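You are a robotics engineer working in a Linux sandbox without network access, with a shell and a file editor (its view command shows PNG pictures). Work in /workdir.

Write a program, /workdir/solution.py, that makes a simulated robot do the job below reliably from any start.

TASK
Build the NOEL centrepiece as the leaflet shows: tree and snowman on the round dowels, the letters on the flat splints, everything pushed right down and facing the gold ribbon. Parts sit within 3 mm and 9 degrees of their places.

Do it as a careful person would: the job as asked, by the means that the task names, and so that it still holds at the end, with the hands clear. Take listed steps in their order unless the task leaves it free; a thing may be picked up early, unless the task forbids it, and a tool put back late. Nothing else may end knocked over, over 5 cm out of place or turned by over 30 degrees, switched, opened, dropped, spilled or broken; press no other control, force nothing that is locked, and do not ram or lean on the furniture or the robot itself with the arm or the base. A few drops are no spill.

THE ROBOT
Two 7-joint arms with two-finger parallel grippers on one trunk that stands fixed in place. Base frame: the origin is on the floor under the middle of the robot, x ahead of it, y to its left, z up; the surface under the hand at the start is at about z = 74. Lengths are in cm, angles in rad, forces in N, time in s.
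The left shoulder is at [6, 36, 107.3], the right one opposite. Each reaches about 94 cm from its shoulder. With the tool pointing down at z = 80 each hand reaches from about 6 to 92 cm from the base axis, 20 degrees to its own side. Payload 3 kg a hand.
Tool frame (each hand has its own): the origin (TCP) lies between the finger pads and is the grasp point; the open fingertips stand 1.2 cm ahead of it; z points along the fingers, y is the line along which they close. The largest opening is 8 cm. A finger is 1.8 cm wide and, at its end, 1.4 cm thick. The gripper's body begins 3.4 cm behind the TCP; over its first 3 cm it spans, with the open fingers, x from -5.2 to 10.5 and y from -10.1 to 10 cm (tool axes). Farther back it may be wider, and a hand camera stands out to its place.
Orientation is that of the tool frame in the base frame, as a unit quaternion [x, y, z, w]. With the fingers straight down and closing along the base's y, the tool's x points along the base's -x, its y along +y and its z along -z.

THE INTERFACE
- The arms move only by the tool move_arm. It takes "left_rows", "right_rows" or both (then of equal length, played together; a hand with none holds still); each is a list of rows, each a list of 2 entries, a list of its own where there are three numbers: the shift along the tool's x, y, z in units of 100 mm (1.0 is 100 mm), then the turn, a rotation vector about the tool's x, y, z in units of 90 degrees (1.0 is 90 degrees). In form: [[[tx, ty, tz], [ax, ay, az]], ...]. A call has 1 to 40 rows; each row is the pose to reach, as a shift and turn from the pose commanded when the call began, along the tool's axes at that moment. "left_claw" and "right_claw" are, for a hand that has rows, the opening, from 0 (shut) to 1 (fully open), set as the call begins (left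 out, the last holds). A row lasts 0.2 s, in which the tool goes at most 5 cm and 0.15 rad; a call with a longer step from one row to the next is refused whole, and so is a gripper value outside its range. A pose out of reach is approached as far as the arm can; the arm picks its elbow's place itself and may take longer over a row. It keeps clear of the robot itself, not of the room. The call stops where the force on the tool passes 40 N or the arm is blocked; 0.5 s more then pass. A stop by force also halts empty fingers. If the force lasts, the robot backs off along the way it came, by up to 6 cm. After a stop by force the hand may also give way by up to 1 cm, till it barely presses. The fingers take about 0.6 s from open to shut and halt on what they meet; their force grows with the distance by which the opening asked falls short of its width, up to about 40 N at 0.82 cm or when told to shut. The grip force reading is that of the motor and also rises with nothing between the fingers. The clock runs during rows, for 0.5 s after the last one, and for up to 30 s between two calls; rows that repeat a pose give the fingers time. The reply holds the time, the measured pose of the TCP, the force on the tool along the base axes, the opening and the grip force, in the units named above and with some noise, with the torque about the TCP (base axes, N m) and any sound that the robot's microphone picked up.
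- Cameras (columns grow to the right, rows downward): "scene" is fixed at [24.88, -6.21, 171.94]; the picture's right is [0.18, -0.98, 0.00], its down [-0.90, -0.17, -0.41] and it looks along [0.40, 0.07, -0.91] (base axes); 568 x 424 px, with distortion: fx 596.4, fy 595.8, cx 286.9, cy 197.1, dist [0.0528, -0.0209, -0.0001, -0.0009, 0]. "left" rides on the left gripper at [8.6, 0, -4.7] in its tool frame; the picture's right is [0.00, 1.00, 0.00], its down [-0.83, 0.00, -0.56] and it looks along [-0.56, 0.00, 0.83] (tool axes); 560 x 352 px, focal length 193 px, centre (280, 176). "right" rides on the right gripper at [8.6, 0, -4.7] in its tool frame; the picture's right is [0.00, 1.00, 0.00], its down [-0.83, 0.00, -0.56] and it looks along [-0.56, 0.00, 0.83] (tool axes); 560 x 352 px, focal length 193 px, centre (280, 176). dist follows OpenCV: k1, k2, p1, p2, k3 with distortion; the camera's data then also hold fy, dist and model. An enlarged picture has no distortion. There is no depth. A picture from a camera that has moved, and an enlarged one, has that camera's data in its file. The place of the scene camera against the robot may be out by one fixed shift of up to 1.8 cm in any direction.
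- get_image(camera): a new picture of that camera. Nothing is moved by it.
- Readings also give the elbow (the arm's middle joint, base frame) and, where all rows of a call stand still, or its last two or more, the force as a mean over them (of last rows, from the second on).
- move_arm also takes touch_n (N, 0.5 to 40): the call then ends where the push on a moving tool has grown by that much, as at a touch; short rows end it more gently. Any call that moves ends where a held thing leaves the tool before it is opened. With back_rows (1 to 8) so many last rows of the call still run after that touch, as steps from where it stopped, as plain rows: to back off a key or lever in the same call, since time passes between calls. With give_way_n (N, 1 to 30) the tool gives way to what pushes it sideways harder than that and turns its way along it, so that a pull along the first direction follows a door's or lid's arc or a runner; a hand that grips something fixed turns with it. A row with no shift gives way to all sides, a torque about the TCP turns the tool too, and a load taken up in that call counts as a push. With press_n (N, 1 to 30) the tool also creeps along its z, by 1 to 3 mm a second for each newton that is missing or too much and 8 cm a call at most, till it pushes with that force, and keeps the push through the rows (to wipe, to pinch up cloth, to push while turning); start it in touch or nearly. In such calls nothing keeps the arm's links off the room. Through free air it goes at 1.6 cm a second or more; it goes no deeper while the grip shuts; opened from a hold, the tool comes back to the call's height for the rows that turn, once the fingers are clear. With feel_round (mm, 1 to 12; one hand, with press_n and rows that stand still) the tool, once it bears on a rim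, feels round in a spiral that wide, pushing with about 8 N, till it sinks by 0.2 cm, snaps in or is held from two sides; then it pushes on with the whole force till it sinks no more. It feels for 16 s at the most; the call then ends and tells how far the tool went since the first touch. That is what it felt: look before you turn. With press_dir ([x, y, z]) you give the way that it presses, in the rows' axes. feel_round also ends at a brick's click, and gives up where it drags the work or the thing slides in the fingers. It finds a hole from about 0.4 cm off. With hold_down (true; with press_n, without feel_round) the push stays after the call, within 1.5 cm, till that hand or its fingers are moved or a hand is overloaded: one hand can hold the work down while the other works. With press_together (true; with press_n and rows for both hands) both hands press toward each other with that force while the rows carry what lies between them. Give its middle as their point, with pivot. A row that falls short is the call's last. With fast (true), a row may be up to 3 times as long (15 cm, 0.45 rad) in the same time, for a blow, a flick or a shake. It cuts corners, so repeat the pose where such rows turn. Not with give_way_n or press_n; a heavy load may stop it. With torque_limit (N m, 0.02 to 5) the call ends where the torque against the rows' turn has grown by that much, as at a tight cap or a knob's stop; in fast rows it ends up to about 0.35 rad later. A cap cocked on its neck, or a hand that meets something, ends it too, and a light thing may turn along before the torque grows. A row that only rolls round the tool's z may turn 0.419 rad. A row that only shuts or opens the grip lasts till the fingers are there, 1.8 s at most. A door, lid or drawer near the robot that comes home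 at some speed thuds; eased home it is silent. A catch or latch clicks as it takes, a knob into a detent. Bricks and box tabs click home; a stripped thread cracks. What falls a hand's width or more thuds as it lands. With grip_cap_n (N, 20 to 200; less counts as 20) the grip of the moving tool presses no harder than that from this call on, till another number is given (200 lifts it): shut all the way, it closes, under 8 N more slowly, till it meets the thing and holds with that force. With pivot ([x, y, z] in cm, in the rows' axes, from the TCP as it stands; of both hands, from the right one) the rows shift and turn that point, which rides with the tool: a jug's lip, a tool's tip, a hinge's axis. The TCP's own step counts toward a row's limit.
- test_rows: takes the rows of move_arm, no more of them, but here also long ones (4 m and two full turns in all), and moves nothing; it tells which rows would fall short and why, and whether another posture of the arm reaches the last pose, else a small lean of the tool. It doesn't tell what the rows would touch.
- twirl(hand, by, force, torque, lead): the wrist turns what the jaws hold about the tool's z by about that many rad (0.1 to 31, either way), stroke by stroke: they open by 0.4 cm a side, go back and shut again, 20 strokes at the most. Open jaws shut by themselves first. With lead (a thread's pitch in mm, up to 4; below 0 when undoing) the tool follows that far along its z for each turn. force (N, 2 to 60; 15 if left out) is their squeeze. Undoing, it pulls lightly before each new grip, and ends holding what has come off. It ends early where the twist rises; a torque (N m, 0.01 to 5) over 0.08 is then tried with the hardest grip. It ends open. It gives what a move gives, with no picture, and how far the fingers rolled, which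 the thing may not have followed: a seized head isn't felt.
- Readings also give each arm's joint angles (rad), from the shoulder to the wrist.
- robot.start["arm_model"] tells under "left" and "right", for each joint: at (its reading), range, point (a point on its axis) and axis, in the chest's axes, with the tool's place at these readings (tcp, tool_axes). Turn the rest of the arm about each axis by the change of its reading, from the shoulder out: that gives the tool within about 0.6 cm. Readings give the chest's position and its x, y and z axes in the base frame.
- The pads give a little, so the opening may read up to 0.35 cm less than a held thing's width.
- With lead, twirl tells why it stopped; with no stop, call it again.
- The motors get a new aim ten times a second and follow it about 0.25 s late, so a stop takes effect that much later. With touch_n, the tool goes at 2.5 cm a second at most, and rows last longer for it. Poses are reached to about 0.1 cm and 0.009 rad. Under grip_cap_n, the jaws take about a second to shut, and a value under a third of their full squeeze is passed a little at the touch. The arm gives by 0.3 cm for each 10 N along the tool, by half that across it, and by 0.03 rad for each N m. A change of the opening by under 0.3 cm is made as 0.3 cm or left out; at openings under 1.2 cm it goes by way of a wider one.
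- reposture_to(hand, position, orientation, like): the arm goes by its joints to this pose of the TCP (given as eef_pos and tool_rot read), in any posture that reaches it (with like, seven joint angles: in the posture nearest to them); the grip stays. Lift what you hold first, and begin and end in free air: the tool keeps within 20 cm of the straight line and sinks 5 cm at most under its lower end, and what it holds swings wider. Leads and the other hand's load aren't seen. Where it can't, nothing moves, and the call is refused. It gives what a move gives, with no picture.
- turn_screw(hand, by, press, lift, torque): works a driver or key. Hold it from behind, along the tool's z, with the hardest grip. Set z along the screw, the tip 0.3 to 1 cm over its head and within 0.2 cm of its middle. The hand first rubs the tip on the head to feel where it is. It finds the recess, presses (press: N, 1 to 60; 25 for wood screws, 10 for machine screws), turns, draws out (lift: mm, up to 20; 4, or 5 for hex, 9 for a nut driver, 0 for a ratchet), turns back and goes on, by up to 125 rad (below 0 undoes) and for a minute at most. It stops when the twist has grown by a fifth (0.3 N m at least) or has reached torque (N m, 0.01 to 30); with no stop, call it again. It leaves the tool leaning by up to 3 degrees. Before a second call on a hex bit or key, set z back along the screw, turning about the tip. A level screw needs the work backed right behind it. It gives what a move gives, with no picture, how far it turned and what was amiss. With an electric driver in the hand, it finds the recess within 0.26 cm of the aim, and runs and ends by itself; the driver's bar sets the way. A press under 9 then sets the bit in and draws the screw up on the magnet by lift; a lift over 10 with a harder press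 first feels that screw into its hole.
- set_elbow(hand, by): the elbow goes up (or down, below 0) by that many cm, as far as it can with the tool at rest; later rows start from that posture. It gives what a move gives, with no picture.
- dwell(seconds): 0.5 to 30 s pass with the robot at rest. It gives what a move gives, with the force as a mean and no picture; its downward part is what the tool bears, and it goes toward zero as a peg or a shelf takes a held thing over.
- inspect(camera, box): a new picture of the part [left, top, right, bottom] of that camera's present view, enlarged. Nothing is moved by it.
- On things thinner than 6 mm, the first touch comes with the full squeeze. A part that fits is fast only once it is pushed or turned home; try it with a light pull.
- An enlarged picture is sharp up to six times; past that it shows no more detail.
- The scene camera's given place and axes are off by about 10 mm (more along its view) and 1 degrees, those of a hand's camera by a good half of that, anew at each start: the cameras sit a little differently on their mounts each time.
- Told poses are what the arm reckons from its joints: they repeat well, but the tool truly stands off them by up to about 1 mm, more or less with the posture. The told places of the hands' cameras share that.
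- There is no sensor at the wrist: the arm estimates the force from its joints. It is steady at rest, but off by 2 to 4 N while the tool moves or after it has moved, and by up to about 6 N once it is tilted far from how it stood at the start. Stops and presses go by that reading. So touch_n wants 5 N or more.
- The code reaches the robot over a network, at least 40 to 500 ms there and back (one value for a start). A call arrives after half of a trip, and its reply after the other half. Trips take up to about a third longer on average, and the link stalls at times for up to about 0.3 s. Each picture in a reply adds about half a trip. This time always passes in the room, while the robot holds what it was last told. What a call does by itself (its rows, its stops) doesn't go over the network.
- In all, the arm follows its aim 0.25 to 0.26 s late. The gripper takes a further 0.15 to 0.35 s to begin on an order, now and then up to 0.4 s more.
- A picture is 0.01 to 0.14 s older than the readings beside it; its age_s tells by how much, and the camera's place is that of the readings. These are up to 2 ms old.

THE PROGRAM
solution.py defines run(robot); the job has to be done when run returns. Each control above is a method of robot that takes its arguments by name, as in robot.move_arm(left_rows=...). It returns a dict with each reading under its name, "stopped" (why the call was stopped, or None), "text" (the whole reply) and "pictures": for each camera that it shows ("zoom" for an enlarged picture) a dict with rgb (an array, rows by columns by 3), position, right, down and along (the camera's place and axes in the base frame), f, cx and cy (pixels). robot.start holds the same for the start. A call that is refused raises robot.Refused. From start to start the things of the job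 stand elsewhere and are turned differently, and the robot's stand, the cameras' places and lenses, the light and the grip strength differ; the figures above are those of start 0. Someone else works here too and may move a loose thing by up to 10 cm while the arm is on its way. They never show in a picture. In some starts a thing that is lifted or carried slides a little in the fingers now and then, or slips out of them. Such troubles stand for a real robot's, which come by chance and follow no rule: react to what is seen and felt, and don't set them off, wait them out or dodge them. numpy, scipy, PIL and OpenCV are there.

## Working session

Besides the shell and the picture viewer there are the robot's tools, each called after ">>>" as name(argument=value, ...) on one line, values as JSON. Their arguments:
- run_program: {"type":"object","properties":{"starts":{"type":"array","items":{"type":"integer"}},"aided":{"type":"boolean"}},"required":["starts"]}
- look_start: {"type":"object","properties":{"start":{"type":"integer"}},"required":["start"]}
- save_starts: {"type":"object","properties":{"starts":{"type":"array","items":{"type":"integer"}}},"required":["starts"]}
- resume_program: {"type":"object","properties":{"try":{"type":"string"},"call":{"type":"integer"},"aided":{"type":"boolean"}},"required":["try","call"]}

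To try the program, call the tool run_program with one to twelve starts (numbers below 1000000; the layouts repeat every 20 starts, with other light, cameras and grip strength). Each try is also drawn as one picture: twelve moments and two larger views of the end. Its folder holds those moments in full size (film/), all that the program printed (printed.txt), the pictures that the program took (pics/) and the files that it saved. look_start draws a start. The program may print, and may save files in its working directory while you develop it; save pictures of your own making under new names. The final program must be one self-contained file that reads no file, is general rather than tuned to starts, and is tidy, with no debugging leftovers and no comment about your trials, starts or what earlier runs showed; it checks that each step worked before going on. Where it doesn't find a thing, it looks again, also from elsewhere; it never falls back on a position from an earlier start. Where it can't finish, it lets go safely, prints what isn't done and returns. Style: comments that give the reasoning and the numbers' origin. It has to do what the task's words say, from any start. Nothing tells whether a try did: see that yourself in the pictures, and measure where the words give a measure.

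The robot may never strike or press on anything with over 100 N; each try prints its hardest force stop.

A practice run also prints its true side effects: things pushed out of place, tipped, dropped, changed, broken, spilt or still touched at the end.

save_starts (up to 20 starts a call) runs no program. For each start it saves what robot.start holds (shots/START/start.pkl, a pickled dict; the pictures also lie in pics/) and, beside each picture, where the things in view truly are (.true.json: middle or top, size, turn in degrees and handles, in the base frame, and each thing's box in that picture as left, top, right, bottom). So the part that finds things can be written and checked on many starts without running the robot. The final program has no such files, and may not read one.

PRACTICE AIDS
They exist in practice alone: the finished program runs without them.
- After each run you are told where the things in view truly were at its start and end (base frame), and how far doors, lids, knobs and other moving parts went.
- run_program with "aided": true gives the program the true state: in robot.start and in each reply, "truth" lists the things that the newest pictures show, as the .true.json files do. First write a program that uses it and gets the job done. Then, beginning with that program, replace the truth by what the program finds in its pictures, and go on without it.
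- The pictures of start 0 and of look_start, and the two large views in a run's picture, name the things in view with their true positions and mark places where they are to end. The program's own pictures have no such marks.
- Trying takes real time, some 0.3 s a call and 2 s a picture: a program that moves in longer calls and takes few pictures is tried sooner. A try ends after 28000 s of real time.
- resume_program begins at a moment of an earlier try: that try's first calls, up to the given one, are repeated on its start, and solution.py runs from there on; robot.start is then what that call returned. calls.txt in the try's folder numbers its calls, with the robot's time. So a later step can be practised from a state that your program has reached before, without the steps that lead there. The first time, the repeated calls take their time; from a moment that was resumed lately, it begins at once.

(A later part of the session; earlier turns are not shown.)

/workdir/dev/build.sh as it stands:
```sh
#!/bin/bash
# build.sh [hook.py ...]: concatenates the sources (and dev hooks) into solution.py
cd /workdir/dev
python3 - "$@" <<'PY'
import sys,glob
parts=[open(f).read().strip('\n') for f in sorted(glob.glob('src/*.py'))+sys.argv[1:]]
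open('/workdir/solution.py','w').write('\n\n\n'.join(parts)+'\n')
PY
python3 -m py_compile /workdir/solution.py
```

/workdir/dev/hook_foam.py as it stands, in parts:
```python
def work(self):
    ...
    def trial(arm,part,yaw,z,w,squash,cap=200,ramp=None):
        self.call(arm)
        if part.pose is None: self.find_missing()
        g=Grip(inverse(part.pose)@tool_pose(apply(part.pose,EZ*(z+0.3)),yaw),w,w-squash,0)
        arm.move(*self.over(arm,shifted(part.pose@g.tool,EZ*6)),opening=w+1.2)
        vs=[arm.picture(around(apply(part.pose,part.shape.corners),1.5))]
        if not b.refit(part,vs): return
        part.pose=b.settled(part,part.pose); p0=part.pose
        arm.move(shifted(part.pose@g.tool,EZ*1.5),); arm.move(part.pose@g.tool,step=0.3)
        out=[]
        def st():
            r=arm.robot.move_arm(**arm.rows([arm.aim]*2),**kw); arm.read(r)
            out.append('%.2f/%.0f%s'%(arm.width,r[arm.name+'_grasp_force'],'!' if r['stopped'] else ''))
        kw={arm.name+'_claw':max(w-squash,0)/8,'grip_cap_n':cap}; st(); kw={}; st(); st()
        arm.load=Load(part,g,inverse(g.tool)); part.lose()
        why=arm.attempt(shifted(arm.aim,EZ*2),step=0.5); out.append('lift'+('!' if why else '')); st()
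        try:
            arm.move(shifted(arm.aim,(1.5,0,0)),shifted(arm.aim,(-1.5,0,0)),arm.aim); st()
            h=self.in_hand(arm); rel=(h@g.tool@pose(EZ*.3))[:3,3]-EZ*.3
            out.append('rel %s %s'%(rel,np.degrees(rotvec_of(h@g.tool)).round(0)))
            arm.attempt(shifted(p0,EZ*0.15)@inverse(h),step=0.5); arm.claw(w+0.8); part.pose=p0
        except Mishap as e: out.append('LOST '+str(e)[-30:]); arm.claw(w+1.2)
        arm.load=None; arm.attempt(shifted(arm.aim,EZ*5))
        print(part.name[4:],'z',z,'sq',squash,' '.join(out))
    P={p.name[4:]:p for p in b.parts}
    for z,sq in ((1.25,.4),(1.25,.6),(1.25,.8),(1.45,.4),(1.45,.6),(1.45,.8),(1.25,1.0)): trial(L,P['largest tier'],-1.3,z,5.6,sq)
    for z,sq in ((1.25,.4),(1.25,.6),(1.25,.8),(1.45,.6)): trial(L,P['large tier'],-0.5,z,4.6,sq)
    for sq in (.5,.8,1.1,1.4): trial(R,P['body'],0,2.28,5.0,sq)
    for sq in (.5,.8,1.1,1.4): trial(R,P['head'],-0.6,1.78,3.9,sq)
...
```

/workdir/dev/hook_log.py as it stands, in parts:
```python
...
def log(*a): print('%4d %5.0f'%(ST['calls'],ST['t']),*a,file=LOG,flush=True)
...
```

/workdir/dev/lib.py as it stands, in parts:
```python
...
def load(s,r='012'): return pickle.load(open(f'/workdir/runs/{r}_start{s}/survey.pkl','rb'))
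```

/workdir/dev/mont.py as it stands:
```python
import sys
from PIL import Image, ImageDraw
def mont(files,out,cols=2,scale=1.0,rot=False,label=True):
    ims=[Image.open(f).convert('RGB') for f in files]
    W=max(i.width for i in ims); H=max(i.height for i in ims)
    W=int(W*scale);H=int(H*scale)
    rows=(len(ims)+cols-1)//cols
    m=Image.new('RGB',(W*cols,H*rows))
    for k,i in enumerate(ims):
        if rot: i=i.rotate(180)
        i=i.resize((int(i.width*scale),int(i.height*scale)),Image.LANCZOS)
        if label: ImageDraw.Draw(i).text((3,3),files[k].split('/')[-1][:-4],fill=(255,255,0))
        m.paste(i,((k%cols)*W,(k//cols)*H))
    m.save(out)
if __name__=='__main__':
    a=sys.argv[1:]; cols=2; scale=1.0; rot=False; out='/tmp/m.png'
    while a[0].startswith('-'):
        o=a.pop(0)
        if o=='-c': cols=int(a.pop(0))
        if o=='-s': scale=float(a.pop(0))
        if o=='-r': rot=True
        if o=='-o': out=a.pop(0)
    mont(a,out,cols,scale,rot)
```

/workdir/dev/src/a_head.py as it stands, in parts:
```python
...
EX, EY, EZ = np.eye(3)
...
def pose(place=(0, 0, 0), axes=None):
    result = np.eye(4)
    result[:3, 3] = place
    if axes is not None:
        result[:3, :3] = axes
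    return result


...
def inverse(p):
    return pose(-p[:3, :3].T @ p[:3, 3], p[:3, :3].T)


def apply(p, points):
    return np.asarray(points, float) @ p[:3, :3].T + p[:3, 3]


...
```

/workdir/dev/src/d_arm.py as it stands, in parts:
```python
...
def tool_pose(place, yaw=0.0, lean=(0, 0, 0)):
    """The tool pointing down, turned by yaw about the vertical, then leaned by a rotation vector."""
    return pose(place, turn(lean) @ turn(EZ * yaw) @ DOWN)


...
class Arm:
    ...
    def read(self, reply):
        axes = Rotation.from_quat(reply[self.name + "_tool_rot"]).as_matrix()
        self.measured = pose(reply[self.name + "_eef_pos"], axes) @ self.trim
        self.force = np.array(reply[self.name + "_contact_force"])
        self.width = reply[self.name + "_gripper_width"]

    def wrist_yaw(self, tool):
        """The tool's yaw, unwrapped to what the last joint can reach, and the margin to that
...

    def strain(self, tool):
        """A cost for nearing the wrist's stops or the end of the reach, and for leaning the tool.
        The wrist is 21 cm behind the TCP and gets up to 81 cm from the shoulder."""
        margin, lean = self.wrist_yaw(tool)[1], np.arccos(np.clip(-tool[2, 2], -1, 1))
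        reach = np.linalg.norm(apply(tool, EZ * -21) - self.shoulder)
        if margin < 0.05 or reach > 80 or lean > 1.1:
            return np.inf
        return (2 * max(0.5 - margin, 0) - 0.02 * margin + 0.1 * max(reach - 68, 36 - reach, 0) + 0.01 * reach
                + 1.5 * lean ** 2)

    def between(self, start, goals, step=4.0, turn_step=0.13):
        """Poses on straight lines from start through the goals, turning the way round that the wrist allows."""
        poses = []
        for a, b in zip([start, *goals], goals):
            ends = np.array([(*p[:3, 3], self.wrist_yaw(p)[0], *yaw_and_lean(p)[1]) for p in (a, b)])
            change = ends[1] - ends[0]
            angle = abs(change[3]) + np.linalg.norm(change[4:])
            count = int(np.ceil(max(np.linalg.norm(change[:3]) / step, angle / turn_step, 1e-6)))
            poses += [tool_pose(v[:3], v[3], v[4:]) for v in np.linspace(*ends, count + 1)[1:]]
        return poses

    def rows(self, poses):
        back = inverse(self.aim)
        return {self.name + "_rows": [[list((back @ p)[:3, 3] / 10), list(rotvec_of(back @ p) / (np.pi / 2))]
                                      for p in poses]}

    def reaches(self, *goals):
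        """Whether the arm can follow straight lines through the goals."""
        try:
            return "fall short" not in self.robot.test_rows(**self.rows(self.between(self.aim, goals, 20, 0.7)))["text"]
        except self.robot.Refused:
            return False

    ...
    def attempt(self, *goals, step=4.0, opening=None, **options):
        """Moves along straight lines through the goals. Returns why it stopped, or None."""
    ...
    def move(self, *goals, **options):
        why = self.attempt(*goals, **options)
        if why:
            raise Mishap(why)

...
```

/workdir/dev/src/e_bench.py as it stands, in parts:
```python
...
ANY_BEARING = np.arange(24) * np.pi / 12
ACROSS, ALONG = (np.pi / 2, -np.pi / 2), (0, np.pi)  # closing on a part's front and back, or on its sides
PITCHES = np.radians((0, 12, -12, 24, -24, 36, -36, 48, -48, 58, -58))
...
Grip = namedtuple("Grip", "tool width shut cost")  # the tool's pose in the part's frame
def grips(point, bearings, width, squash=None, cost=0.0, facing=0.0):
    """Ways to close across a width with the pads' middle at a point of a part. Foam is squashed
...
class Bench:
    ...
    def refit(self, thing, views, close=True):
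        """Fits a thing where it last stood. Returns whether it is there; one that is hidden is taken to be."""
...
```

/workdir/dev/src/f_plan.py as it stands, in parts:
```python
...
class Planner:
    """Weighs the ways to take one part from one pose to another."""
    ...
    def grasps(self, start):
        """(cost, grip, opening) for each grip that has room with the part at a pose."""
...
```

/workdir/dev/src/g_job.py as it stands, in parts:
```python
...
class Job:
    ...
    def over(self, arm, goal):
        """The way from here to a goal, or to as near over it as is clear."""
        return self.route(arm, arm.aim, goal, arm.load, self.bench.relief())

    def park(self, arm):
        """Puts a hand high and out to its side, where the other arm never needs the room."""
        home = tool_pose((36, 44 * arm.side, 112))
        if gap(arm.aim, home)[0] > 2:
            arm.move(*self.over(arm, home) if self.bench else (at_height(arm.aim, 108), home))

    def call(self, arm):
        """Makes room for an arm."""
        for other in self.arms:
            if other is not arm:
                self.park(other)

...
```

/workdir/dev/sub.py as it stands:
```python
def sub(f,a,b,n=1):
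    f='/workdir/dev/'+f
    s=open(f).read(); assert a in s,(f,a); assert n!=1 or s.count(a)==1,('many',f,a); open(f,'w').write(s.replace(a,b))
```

```bash
cd /workdir/runs/022_start4; tail -12 log.txt | cut -c1-200; python3 - <<'E'
import pickle,numpy as np
S=pickle.load(open('/workdir/shots/4/start.pkl','rb'))
m=S['arm_model']['left']
print(m if not isinstance(m,dict) else {k:(v if k!='joints' else [j['range'] for j in v]) for k,v in m.items()})
E
```

```text
  65   299    STOP row 2 (left hand): the held thing left the tool [] [51.59, 8.9, 76.68] [0.6, 0.3, 1.2]
  72   306    hand w 5.0 rel [0.07 0.03 0.09] [ 0.1  0.3 -0.3] [10] sc 0.95 seen 22 n 1 z 78.64 F [0.7 0.7 1. ]
  77   313    refit the largest tier True [11] sc 0.95 seen 28 d [ 0.1   0.03 -0.01] r [-0.1  0.1  0.1] n1
  80   317    STOP row 2 (left hand): the held thing left the tool [] [51.72, 8.94, 76.66] [1.5, 0.2, 0.8]
  87   325    hand w 4.75 rel [0.06 0.03 0.08] [ 0.   0.1 -0.2] [12] sc 0.93 seen 22 n 1 z 78.63 F [0.6 0.7 0.5]
  92   333    refit the largest tier True [13] sc 0.95 seen 29 d [ 0.14 -0.03 -0.01] r [-0.1  0.1 -0.2] n1
  95   338    STOP row 2 (left hand): the held thing left the tool [] [51.84, 8.91, 76.47] [1.1, 0.5, 0.6]
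 102   345    hand w 4.46 rel [0.02 0.04 0.03] [ 0.6  0.1 -0.1] [14] sc 0.93 seen 21 n 1 z 78.47 F [-0.1  0.5  0.3]
 107   354    refit the large tier True [15] sc 0.94 seen 23 d [ 0.02 -0.06  0.01] r [-0.3 -0.1  2.5] n1
 110   358    STOP row 2 (left hand): the held thing left the tool [] [34.94, 27.87, 76.52] [1.6, 0.6, 0.3]
 117   367    hand w 4.21 rel [0.33 0.07 1.65] [-0.4 19.6  0.4] [16] sc 0.46 seen 12 n 12 z 78.51 F [1.2 1.5 0.2]
 121   376    play the arm fell short miss 0.68 0.242 trim [0.   0.04 0.03]
{'at': [0.6161, -0.23091, 0.11537, 2.32268, 0.03054, 1.04859, 0.71384], 'range': [[-2.86234, 2.86234], [-1.72788, 1.72788], [-2.86234, 2.86234], [0.10472, 3.03687], [-2.86234, 2.86234], [-0.57596, 3.12414], [-3.64774, 2.07694]], 'point': [[6.0, 36.0, 0.0], [6.0, 36.0, 0.0], [0.1, 40.18, 30.76], [6.06, 34.79, 32.64], [34.17, 10.14, 20.63], [34.17, 10.14, 20.63], [40.83, 4.38, 9.93]], 'axis': [[0.0, 0.0, -1.0], [0.5778, 0.8162, 0.0], [0.1868, -0.1322, -0.9735], [0.6655, 0.746, 0.0264], [-0.6554, 0.5671, 0.4988], [0.6543, 0.7563, -0.0001], [0.0001, 0.0001, 1.0]], 'slides': [False, False, False, False, False, False, False], 'tcp': [40.83, 4.38, -0.07], 'tool_axes': [[-1.0, -0.0006, 0.0001], [-0.0006, 1.0, -0.0001], [-0.0001, -0.0001, -1.0]]}
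```

```bash
cd /workdir/dev; python3 - <<'E'
s=open('hook_foam.py').read()
a=s.index("    for z,sq in ((1.25,.4),(1.25,.6),(1.25,.8),(1.45,.4)"); 
s=s[:a]+'''    self.call(L)
    def J(a,tag):
        r=a.robot.move_arm(**a.rows([a.aim])); log(tag,'reach %.1f'%np.linalg.norm(apply(a.aim,EZ*-21)-a.shoulder),np.array(r[a.name+'_joint angles']),'j7 guess %.2f'%(a.wrist_yaw(a.aim)[0]-np.arctan2(*(a.aim[:3,3]-a.shoulder)[1::-1])),r[a.name+'_elbow'])
    L.move(*self.over(L,tool_pose((50,32,86),-0.8)))
    for x in (46,42,40,38,36,34,32,36,42,50):
        log(L.attempt(tool_pose((x,32,86),-0.8))); J(L,x)
    self.park(L); J(L,'park')
    for z,sq,cap in ((1.3,.7,200),(1.3,.7,20),(1.3,.85,200),(1.3,.85,20)): trial(L,P['largest tier'],-1.3,z,5.6,sq,cap)
    for z,sq,cap in ((1.3,.7,200),(1.3,.7,20),(1.3,.85,200),(1.3,.85,20)): trial(R,P['large tier'],1.0,z,4.6,sq,cap)
    for sq,cap in ((.7,200),(.7,20),(1.0,200),(1.0,20),(1.3,20)): trial(R,P['body'],0,2.28,5.0,sq,cap)
    for sq,cap in ((.7,200),(.7,20),(1.0,200),(1.0,20),(1.3,20)): trial(R,P['head'],-0.6,1.78,3.9,sq,cap)
Job.work=work
'''
s=s.replace("st(); kw={}; st(); st()","st(); kw={}; st(); st(); st(); st()").replace("'z',z,'sq',squash,","sq:=squash,cap,")
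s=s.replace("sq:=squash,cap,","squash,cap,")
open('hook_foam.py','w').write(s)
E
./build.sh hook_log.py hook_foam.py
```

```text
(no output)
```

>>> resume_program(try="021_start4", call=167)

```text
start 4: the program crashed; ended at 272 s after 53 calls; force stops 1, the hardest at 44 N; side effects: centrepiece board is still touched; picture: runs/023_start4/film.png
truly, at the start (base frame, cm): round bamboo dowel middle [59.1, 18.9, 80.4], turned -90.0 degrees; round bamboo dowel middle [59.1, 15.0, 80.4], turned -90.0 degrees; flat bamboo splint middle [39.3, 21.8, 76.5], turned -90.0 degrees; flat bamboo splint middle [39.3, 19.2, 76.5], turned -90.0 degrees; largest green tree tier middle [50.8, 9.0, 75.9], turned -90.0 degrees; large green tree tier middle [34.9, 27.8, 75.9], turned 79.0 degrees; small green tree tier middle [33.3, -0.6, 75.7], turned -169.0 degrees; smallest green tree tier middle [42.8, 8.8, 75.9], turned -90.0 degrees; gold tree star middle [62.3, 13.7, 77.1], turned 97.0 degrees; snowman body middle [68.3, -35.5, 76.2], turned -165.0 degrees; snowman head middle [54.7, -34.7, 76.6], turned -124.0 degrees; black snowman hat middle [60.2, -46.2, 75.9], turned 101.0 degrees; red letter n middle [49.2, -43.6, 78.0], turned 164.0 degrees; red letter o middle [43.5, -29.1, 78.0], turned -63.0 degrees; red letter e middle [35.9, -46.1, 78.0], turned 28.0 degrees; red letter l middle [50.8, -27.9, 78.0], turned 93.0 degrees
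truly, at the end (base frame, cm): round bamboo dowel middle [48.5, -2.7, 81.0], turned -120.0 degrees; round bamboo dowel middle [48.5, -17.2, 81.1], turned -120.0 degrees; largest green tree tier middle [53.0, 13.6, 75.9], turned -91.0 degrees; large green tree tier middle [34.9, 27.8, 75.9], turned 79.0 degrees; small green tree tier middle [33.3, -0.6, 75.7], turned -169.0 degrees; smallest green tree tier middle [42.8, 8.8, 75.9], turned -90.0 degrees; gold tree star middle [62.3, 13.7, 77.1], turned 97.0 degrees; snowman body middle [68.3, -35.5, 76.2], turned -165.0 degrees; snowman head middle [54.7, -34.7, 76.6], turned -124.0 degrees; black snowman hat middle [60.2, -46.2, 75.9], turned 101.0 degrees; red letter n middle [49.2, -43.6, 78.0], turned 164.0 degrees; red letter o middle [43.5, -29.1, 78.0], turned -63.0 degrees; red letter e middle [35.9, -46.1, 78.0], turned 28.0 degrees; red letter l middle [50.8, -27.9, 78.0], turned 93.0 degrees; centrepiece work board middle [48.8, -10.0, 75.6], turned -90.0 degrees; white foam plinth middle [45.9, -9.9, 76.3], turned -90.0 degrees
Traceback (most recent call last):
  File "solution.py", line 1691, in run
    job.work()
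    ~~~~~~~~^^
  File "solution.py", line 1729, in work
    for z,sq,cap in ((1.3,.7,200),(1.3,.7,20),(1.3,.85,200),(1.3,.85,20)): trial(L,P['largest tier'],-1.3,z,5.6,sq,cap)
                                                                           ~~~~~^^^^^^^^^^^^^^^^^^^^^^^^^^^^^^^^^^^^^^^
  File "solution.py", line 1705, in trial
    arm.move(shifted(part.pose@g.tool,EZ*1.5),); arm.move(part.pose@g.tool,step=0.3)
                                                 ~~~~~~~~^^^^^^^^^^^^^^^^^^^^^^^^^^^
  File "solution.py", line 816, in move
    raise Mishap(why)
<run_path>.Mishap: stopped in row 6 (left hand): the force on the tool passed its limit at 44 N (the readings are from after the stop); the commanded pose is now the measured one
```

```bash
cd /workdir/runs/023_start4; grep -E "reach|short" log.txt | cut -c1-200
```

```text
   3   215 46 reach 40.2 [ 0.07  0.02  0.04  2.72 -0.01  0.4  -0.7 ] j7 guess -0.70 [14.9, 35.1, 138.68]
   5   217 42 reach 36.2 [ 0.07 -0.07  0.04  2.84  0.01  0.36 -0.69] j7 guess -0.69 [11.99, 35.2, 139.4]
   7   219 40 reach 34.2 [ 0.08 -0.12  0.05  2.9   0.01  0.35 -0.69] j7 guess -0.68 [10.5, 35.29, 139.61]
   9   221 38 reach 32.3 [ 0.08 -0.17  0.05  2.96  0.02  0.35 -0.69] j7 guess -0.68 [8.6, 35.41, 139.81]
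  11   223 36 reach 30.3 [ 0.09 -0.23  0.05  3.02  0.03  0.34 -0.69] j7 guess -0.67 [6.89, 35.49, 139.91]
  13   227 34 reach 28.3 [-0.88 -0.81  1.41  2.97  1.26  0.84 -1.47] j7 guess -0.66 [-1.59, 14.01, 130.2]
  15   229 32 reach 26.3 [-0.79 -0.87  1.39  3.03  1.3   0.9  -1.46] j7 guess -0.65 [-4.61, 13.82, 128.69]
  17   231 36 reach 30.3 [-0.99 -0.82  1.47  2.91  1.27  0.86 -1.5 ] j7 guess -0.67 [0.59, 12.6, 129.51]
  19   233 42 reach 36.2 [-1.25 -0.79  1.59  2.73  1.21  0.86 -1.51] j7 guess -0.69 [6.81, 12.01, 129.4]
  21   235 50 reach 44.2 [-1.55 -0.82  1.75  2.49  1.16  0.9  -1.49] j7 guess -0.71 [13.71, 11.81, 127.79]
  23   238 park reach 40.3 [-1.28 -1.15  0.73  2.59  0.66  1.57 -0.93] j7 guess -0.26 [3.81, 9.21, 125.9]
```

```bash
cd /workdir/runs/023_start4; tail -n +13 log.txt | cut -c1-220; tail -32 calls.txt | tr '\n' ';'; ls ov; grep -n "largest" ../021_start4/log.txt | grep -E "refit|PICK" | cut -c1-170; python3 /workdir/dev/mont.py -c 2 -s 0.6 -o /tmp/a.png ov/*.jpg ../021_start4/ov/020*.jpg ../021_start4/ov/021*.jpg
```

```text
  14   228 None
  15   229 32 reach 26.3 [-0.79 -0.87  1.39  3.03  1.3   0.9  -1.46] j7 guess -0.65 [-4.61, 13.82, 128.69]
  16   230 None
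  17   231 36 reach 30.3 [-0.99 -0.82  1.47  2.91  1.27  0.86 -1.5 ] j7 guess -0.67 [0.59, 12.6, 129.51]
  18   232 None
  19   233 42 reach 36.2 [-1.25 -0.79  1.59  2.73  1.21  0.86 -1.51] j7 guess -0.69 [6.81, 12.01, 129.4]
  20   234 None
  21   235 50 reach 44.2 [-1.55 -0.82  1.75  2.49  1.16  0.9  -1.49] j7 guess -0.71 [13.71, 11.81, 127.79]
  23   238 park reach 40.3 [-1.28 -1.15  0.73  2.59  0.66  1.57 -0.93] j7 guess -0.26 [3.81, 9.21, 125.9]
  25   243    refit the largest tier False [1] sc 0.07 seen 30 d [-0.24 -0.11  0.01] r [ 0.  -0.1  0.4] n1
  49   261 find: missing [] found [('the largest tier', [53.0, 13.6, 75.8], 0)] cpu 2
  51   269    refit the largest tier True [3] sc 0.95 seen 28 d [ 0.01 -0.    0.04] r [-0.2  0.  -0.4] n1
  53   272    STOP row 6 (left hand): the force on the tool passed its limit at 44 N (the readings are from after the stop) [] [53.39, 13.65, 78.26] [-1.1, 0.2, 4.3]
189 237.5 s move_arm;190 238.3 s move_arm;191 242.7 s move_arm;192 242.8 s inspect;193 243.1 s test_rows;194 247.0 s move_arm;195 247.1 s inspect;196 247.3 s inspect;197 247.5 s inspect;198 247.8 s inspect;199 248.1 s test_rows;200 251.6 s move_arm;201 251.7 s inspect;202 251.9 s inspect;203 252.1 s inspect;204 252.4 s inspect;205 252.7 s test_rows;206 256.2 s move_arm;207 256.4 s inspect;208 256.6 s inspect;209 256.9 s inspect;210 257.1 s inspect;211 257.4 s test_rows;212 260.6 s move_arm;213 260.8 s inspect;214 260.9 s inspect;215 261.2 s inspect;216 261.4 s inspect;217 268.6 s move_arm;218 268.8 s inspect;219 270.1 s move_arm;220 271.9 s move_arm;001_refit_largest_tier.jpg
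001_refit_largest_tier.pkl
002_find.pkl
003_refit_largest_tier.jpg
003_refit_largest_tier.pkl
31: 168   209 PICK the largest tier left cost 1.42 w 5.6 open 7.0 at [0.  0.  1.1] from [50.8  9.  75.7] yaw -76 to [48.4 -2.8 77.6] yaw -75 lean [ 0. -0.] rise 4.24
32: 171   215    refit the largest tier True [17] sc 0.95 seen 29 d [0.02 0.02 0.07] r [-0.3  0.1  0.6] n1
33: 174   220    refit the largest tier True [18] sc 0.94 seen 54 d [0.01 0.   0.02] r [ 0.3 -0.  -0.2] n1
42: 205   248 PICK the largest tier left cost 1.42 w 5.6 open 7.0 at [0.  0.  1.1] from [50.8  9.1 75.8] yaw -74 to [48.4 -2.8 77.6] yaw -75 lean [ 0. -0.] rise 4.24
43: 208   258    refit the largest tier True [20] sc 0.93 seen 28 d [-0.   -0.01  0.01] r [-0.1  0.1  0.5] n1
44: 211   262    refit the largest tier True [21] sc 0.52 seen 52 d [-0. -0. -0.] r [-0.  -0.   0.1] n1
51: 244   292 PICK the largest tier left cost 1.43 w 5.6 open 7.0 at [0.  0.  1.1] from [52.8 13.8 75.8] yaw -31 to [48.4 -2.8 77.6] yaw -75 lean [ 0. -0.] rise 4.24
52: 247   301    refit the largest tier True [25] sc 0.96 seen 28 d [0.05 0.01 0.  ] r [-0.1 -0.   0.4] n1
53: 250   306    refit the largest tier True [26] sc 0.95 seen 52 d [0.   0.03 0.  ] r [0.1 0.  0. ] n1
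```

View /tmp/a.png

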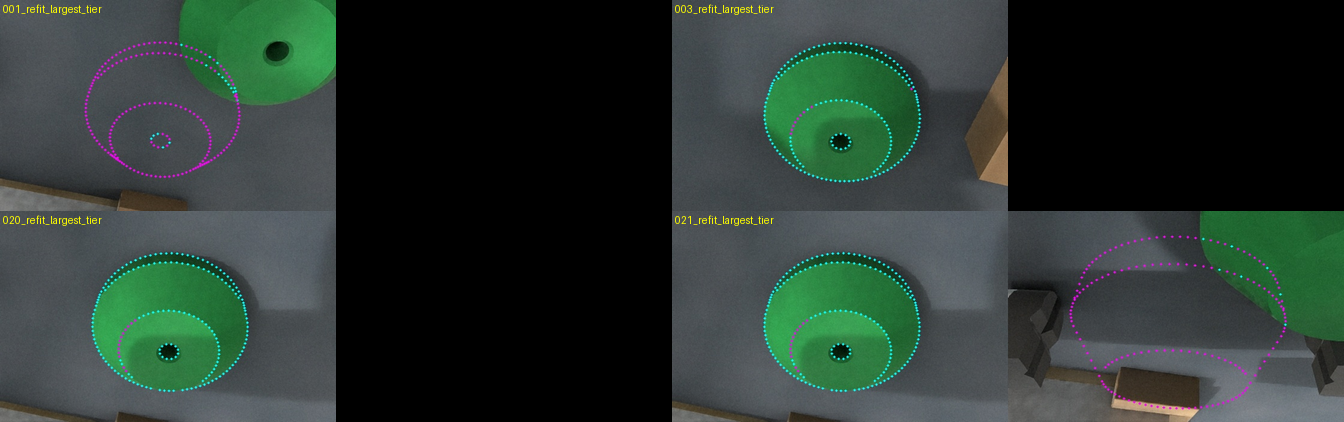

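```bash
cd /workdir/dev; python3 - <<'E'
from sub import sub
s=open('src/d_arm.py').read()
a=s.index('    def strain(self, tool):'); b=s.index('    def between(')
s=s[:a]+'''    def stretch(self, tool):
        """How far the wrist is from the shoulder. By the arm's model it lies 21 cm behind the TCP
        and 8.8 cm off the tool's axis, on the arm's side."""
        away = apply(tool, EZ * -21) - self.shoulder
        return np.hypot(away @ tool[:3, 2], np.linalg.norm(np.cross(away, tool[:3, 2])) - 8.8)

    def strain(self, tool):
        """A cost for leaning the tool and for nearing a joint's stop. The elbow is straight at a stretch
        of 72 cm and shut at 21; there the arm swings into a posture that reaches less."""
        margin, lean, stretch = self.wrist_yaw(tool)[1], np.arccos(np.clip(-tool[2, 2], -1, 1)), self.stretch(tool)
        if margin < 0.1 or lean > 1.1 or not 23 < stretch < 70:
            return np.inf
        return (2 * max(0.5 - margin, 0) - 0.02 * margin + 0.1 * max(stretch - 60, 28 - stretch, 0) + 0.01 * stretch
                + 1.5 * lean ** 2)

'''+s[b:]
open('src/d_arm.py','w').write(s)
sub('src/d_arm.py','''        try:
            return "fall short" not in self.robot.test_rows(**self.rows(self.between(self.aim, goals, 20, 0.7)))["text"]
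''','''        if min(map(self.stretch, self.between(self.aim, goals, 3, 0.3))) < min(22.5, self.stretch(self.aim)):
            return False
        try:
            return "fall short" not in self.robot.test_rows(**self.rows(self.between(self.aim, goals, 20, 0.7)))["text"]
''')
s=open('hook_foam.py').read()
a=s.index("    self.call(L)\n    def J"); b=s.index("    for z,sq,cap in ((1.3,.7,200)")
s=s[:a]+s[b:]
s=s.replace("        g=Grip(inverse(part.pose)@tool_pose(apply(part.pose,EZ*(z+0.3)),yaw),w,w-squash,0)\n","""        part.grips=grips(EZ*z,ANY_BEARING if part.name!='the head' else ALONG,w,squash)[::len(PITCHES)]
        g=min(Planner(b,[arm],part).grasps(part.pose),key=lambda o:o[0]+arm.strain(part.pose@o[1].tool))[1]
""").replace("        if not b.refit(part,vs): return","        if not b.refit(part,vs): return trial(arm,part,yaw,z,w,squash,cap)")
open('hook_foam.py','w').write(s)
E
./build.sh hook_log.py hook_foam.py
```

```text
(no output)
```

>>> resume_program(try="021_start4", call=167)

```text
start 4: the program crashed; ended at 365 s after 111 calls; force stops 0; side effects: none; picture: runs/024_start4/film.png
truly, at the start (base frame, cm): round bamboo dowel middle [59.1, 18.9, 80.4], turned -90.0 degrees; round bamboo dowel middle [59.1, 15.0, 80.4], turned -90.0 degrees; flat bamboo splint middle [39.3, 21.8, 76.5], turned -90.0 degrees; flat bamboo splint middle [39.3, 19.2, 76.5], turned -90.0 degrees; largest green tree tier middle [50.8, 9.0, 75.9], turned -90.0 degrees; large green tree tier middle [34.9, 27.8, 75.9], turned 79.0 degrees; small green tree tier middle [33.3, -0.6, 75.7], turned -169.0 degrees; smallest green tree tier middle [42.8, 8.8, 75.9], turned -90.0 degrees; gold tree star middle [62.3, 13.7, 77.1], turned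 97.0 degrees; snowman body middle [68.3, -35.5, 76.2], turned -165.0 degrees; snowman head middle [54.7, -34.7, 76.6], turned -124.0 degrees; black snowman hat middle [60.2, -46.2, 75.9], turned 101.0 degrees; red letter n middle [49.2, -43.6, 78.0], turned 164.0 degrees; red letter o middle [43.5, -29.1, 78.0], turned -63.0 degrees; red letter e middle [35.9, -46.1, 78.0], turned 28.0 degrees; red letter l middle [50.8, -27.9, 78.0], turned 93.0 degrees
truly, at the end (base frame, cm): round bamboo dowel middle [48.5, -2.7, 81.0], turned -120.0 degrees; round bamboo dowel middle [48.5, -17.2, 81.1], turned -120.0 degrees; flat bamboo splint middle [39.3, 21.8, 76.5], turned -90.0 degrees; flat bamboo splint middle [39.3, 19.2, 76.5], turned -90.0 degrees; flat bamboo splint middle [39.3, 16.6, 76.5], turned -90.0 degrees; flat bamboo splint middle [39.3, 14.0, 76.5], turned -90.0 degrees; largest green tree tier middle [51.2, 8.7, 75.9], turned -84.0 degrees; large green tree tier middle [35.3, 28.6, 75.8], turned 77.0 degrees; small green tree tier middle [33.3, -0.6, 75.7], turned -169.0 degrees; smallest green tree tier middle [42.8, 8.8, 75.9], turned -90.0 degrees; gold tree star middle [62.3, 13.7, 77.1], turned 97.0 degrees; snowman body middle [68.3, -35.5, 76.2], turned -165.0 degrees; snowman head middle [54.7, -34.7, 76.6], turned -124.0 degrees; black snowman hat middle [60.2, -46.2, 75.9], turned 101.0 degrees; red letter n middle [49.2, -43.6, 78.0], turned 164.0 degrees; red letter o middle [43.5, -29.1, 78.0], turned -63.0 degrees
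largest tier 0.7 200 4.72/4! 4.28/9 4.90/3 4.90/2 4.90/3 lift 4.90/3 4.90/2 rel [0.14 0.03 0.  ] [ 0. -0. -1.]
largest tier 0.7 20 4.72/4! 4.43/12 5.47/9 4.32/10! 4.97/2 lift 4.97/2 4.97/2 rel [0.15 0.03 0.07] [ 0. -0. -1.]
largest tier 0.85 200 4.68/2! 4.72/3 4.72/3 4.72/3 4.72/3 lift 4.72/3 4.72/3 rel [0.12 0.04 0.03] [ 1. -0. -1.]
largest tier 0.85 20 4.25/10! 4.82/3 4.82/3 4.82/2 4.82/3 lift 4.82/2 4.82/3 rel [0.1  0.03 0.07] [ 0. -0. -1.]
large tier 0.7 200 3.46/12! 3.96/2 3.96/2 3.96/2 3.96/2 lift 3.96/2 3.96/2 rel [0.38 0.01 0.01] [-1.  0. -1.]
Traceback (most recent call last):
  File "solution.py", line 1698, in run
    job.work()
    ~~~~~~~~^^
  File "solution.py", line 1731, in work
    for z,sq,cap in ((1.3,.7,200),(1.3,.7,20),(1.3,.85,200),(1.3,.85,20)): trial(R,P['large tier'],1.0,z,4.6,sq,cap)
                                                                           ~~~~~^^^^^^^^^^^^^^^^^^^^^^^^^^^^^^^^^^^^
  File "solution.py", line 1711, in trial
    if not b.refit(part,vs): return trial(arm,part,yaw,z,w,squash,cap)
                                    ~~~~~^^^^^^^^^^^^^^^^^^^^^^^^^^^^^
  File "solution.py", line 1709, in trial
    arm.move(*self.over(arm,shifted(part.pose@g.tool,EZ*6)),opening=w+1.2)
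    ~~~~~~~~^^^^^^^^^^^^^^^^^^^^^^^^^^^^^^^^^^^^^^^^^^^^^^^^^^^^^^^^^^^^^^
  File "solution.py", line 823, in move
    raise Mishap(why)
<run_path>.Mishap: the arm fell short
```

```bash
cd /workdir; wc -l dev/src/*.py dev/*.py; cat dev/build.sh
```

```text
    84 dev/src/a_head.py
   137 dev/src/b_shape.py
    69 dev/src/b_yparts.py
   183 dev/src/c_view.py
    89 dev/src/c_wsearch.py
   123 dev/src/c_xplinth.py
   157 dev/src/d_arm.py
    61 dev/src/d_hand.py
   225 dev/src/e_bench.py
    81 dev/src/f_plan.py
   368 dev/src/g_job.py
    37 dev/base0.py
    49 dev/base1.py
    47 dev/cal0.py
    22 dev/evalfix.py
    24 dev/evalplan.py
    30 dev/evalsearch.py
    22 dev/exp1.py
    25 dev/exp2.py
    37 dev/exp3.py
    21 dev/exp4.py
    26 dev/exp5.py
    33 dev/exp_base.py
    33 dev/hook_foam.py
   100 dev/hook_log.py
    47 dev/hook_survey.py
    10 dev/hook_t.py
    11 dev/lib.py
    23 dev/mont.py
    57 dev/shapefit.py
     3 dev/sub.py
  2234 total
#!/bin/bash
# build.sh [hook.py ...]: concatenates the sources (and dev hooks) into solution.py
cd /workdir/dev
python3 - "$@" <<'PY'
import sys,glob
parts=[open(f).read().strip('\n') for f in sorted(glob.glob('src/*.py'))+sys.argv[1:]]
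open('/workdir/solution.py','w').write('\n\n\n'.join(parts)+'\n')
PY
python3 -m py_compile /workdir/solution.py
```

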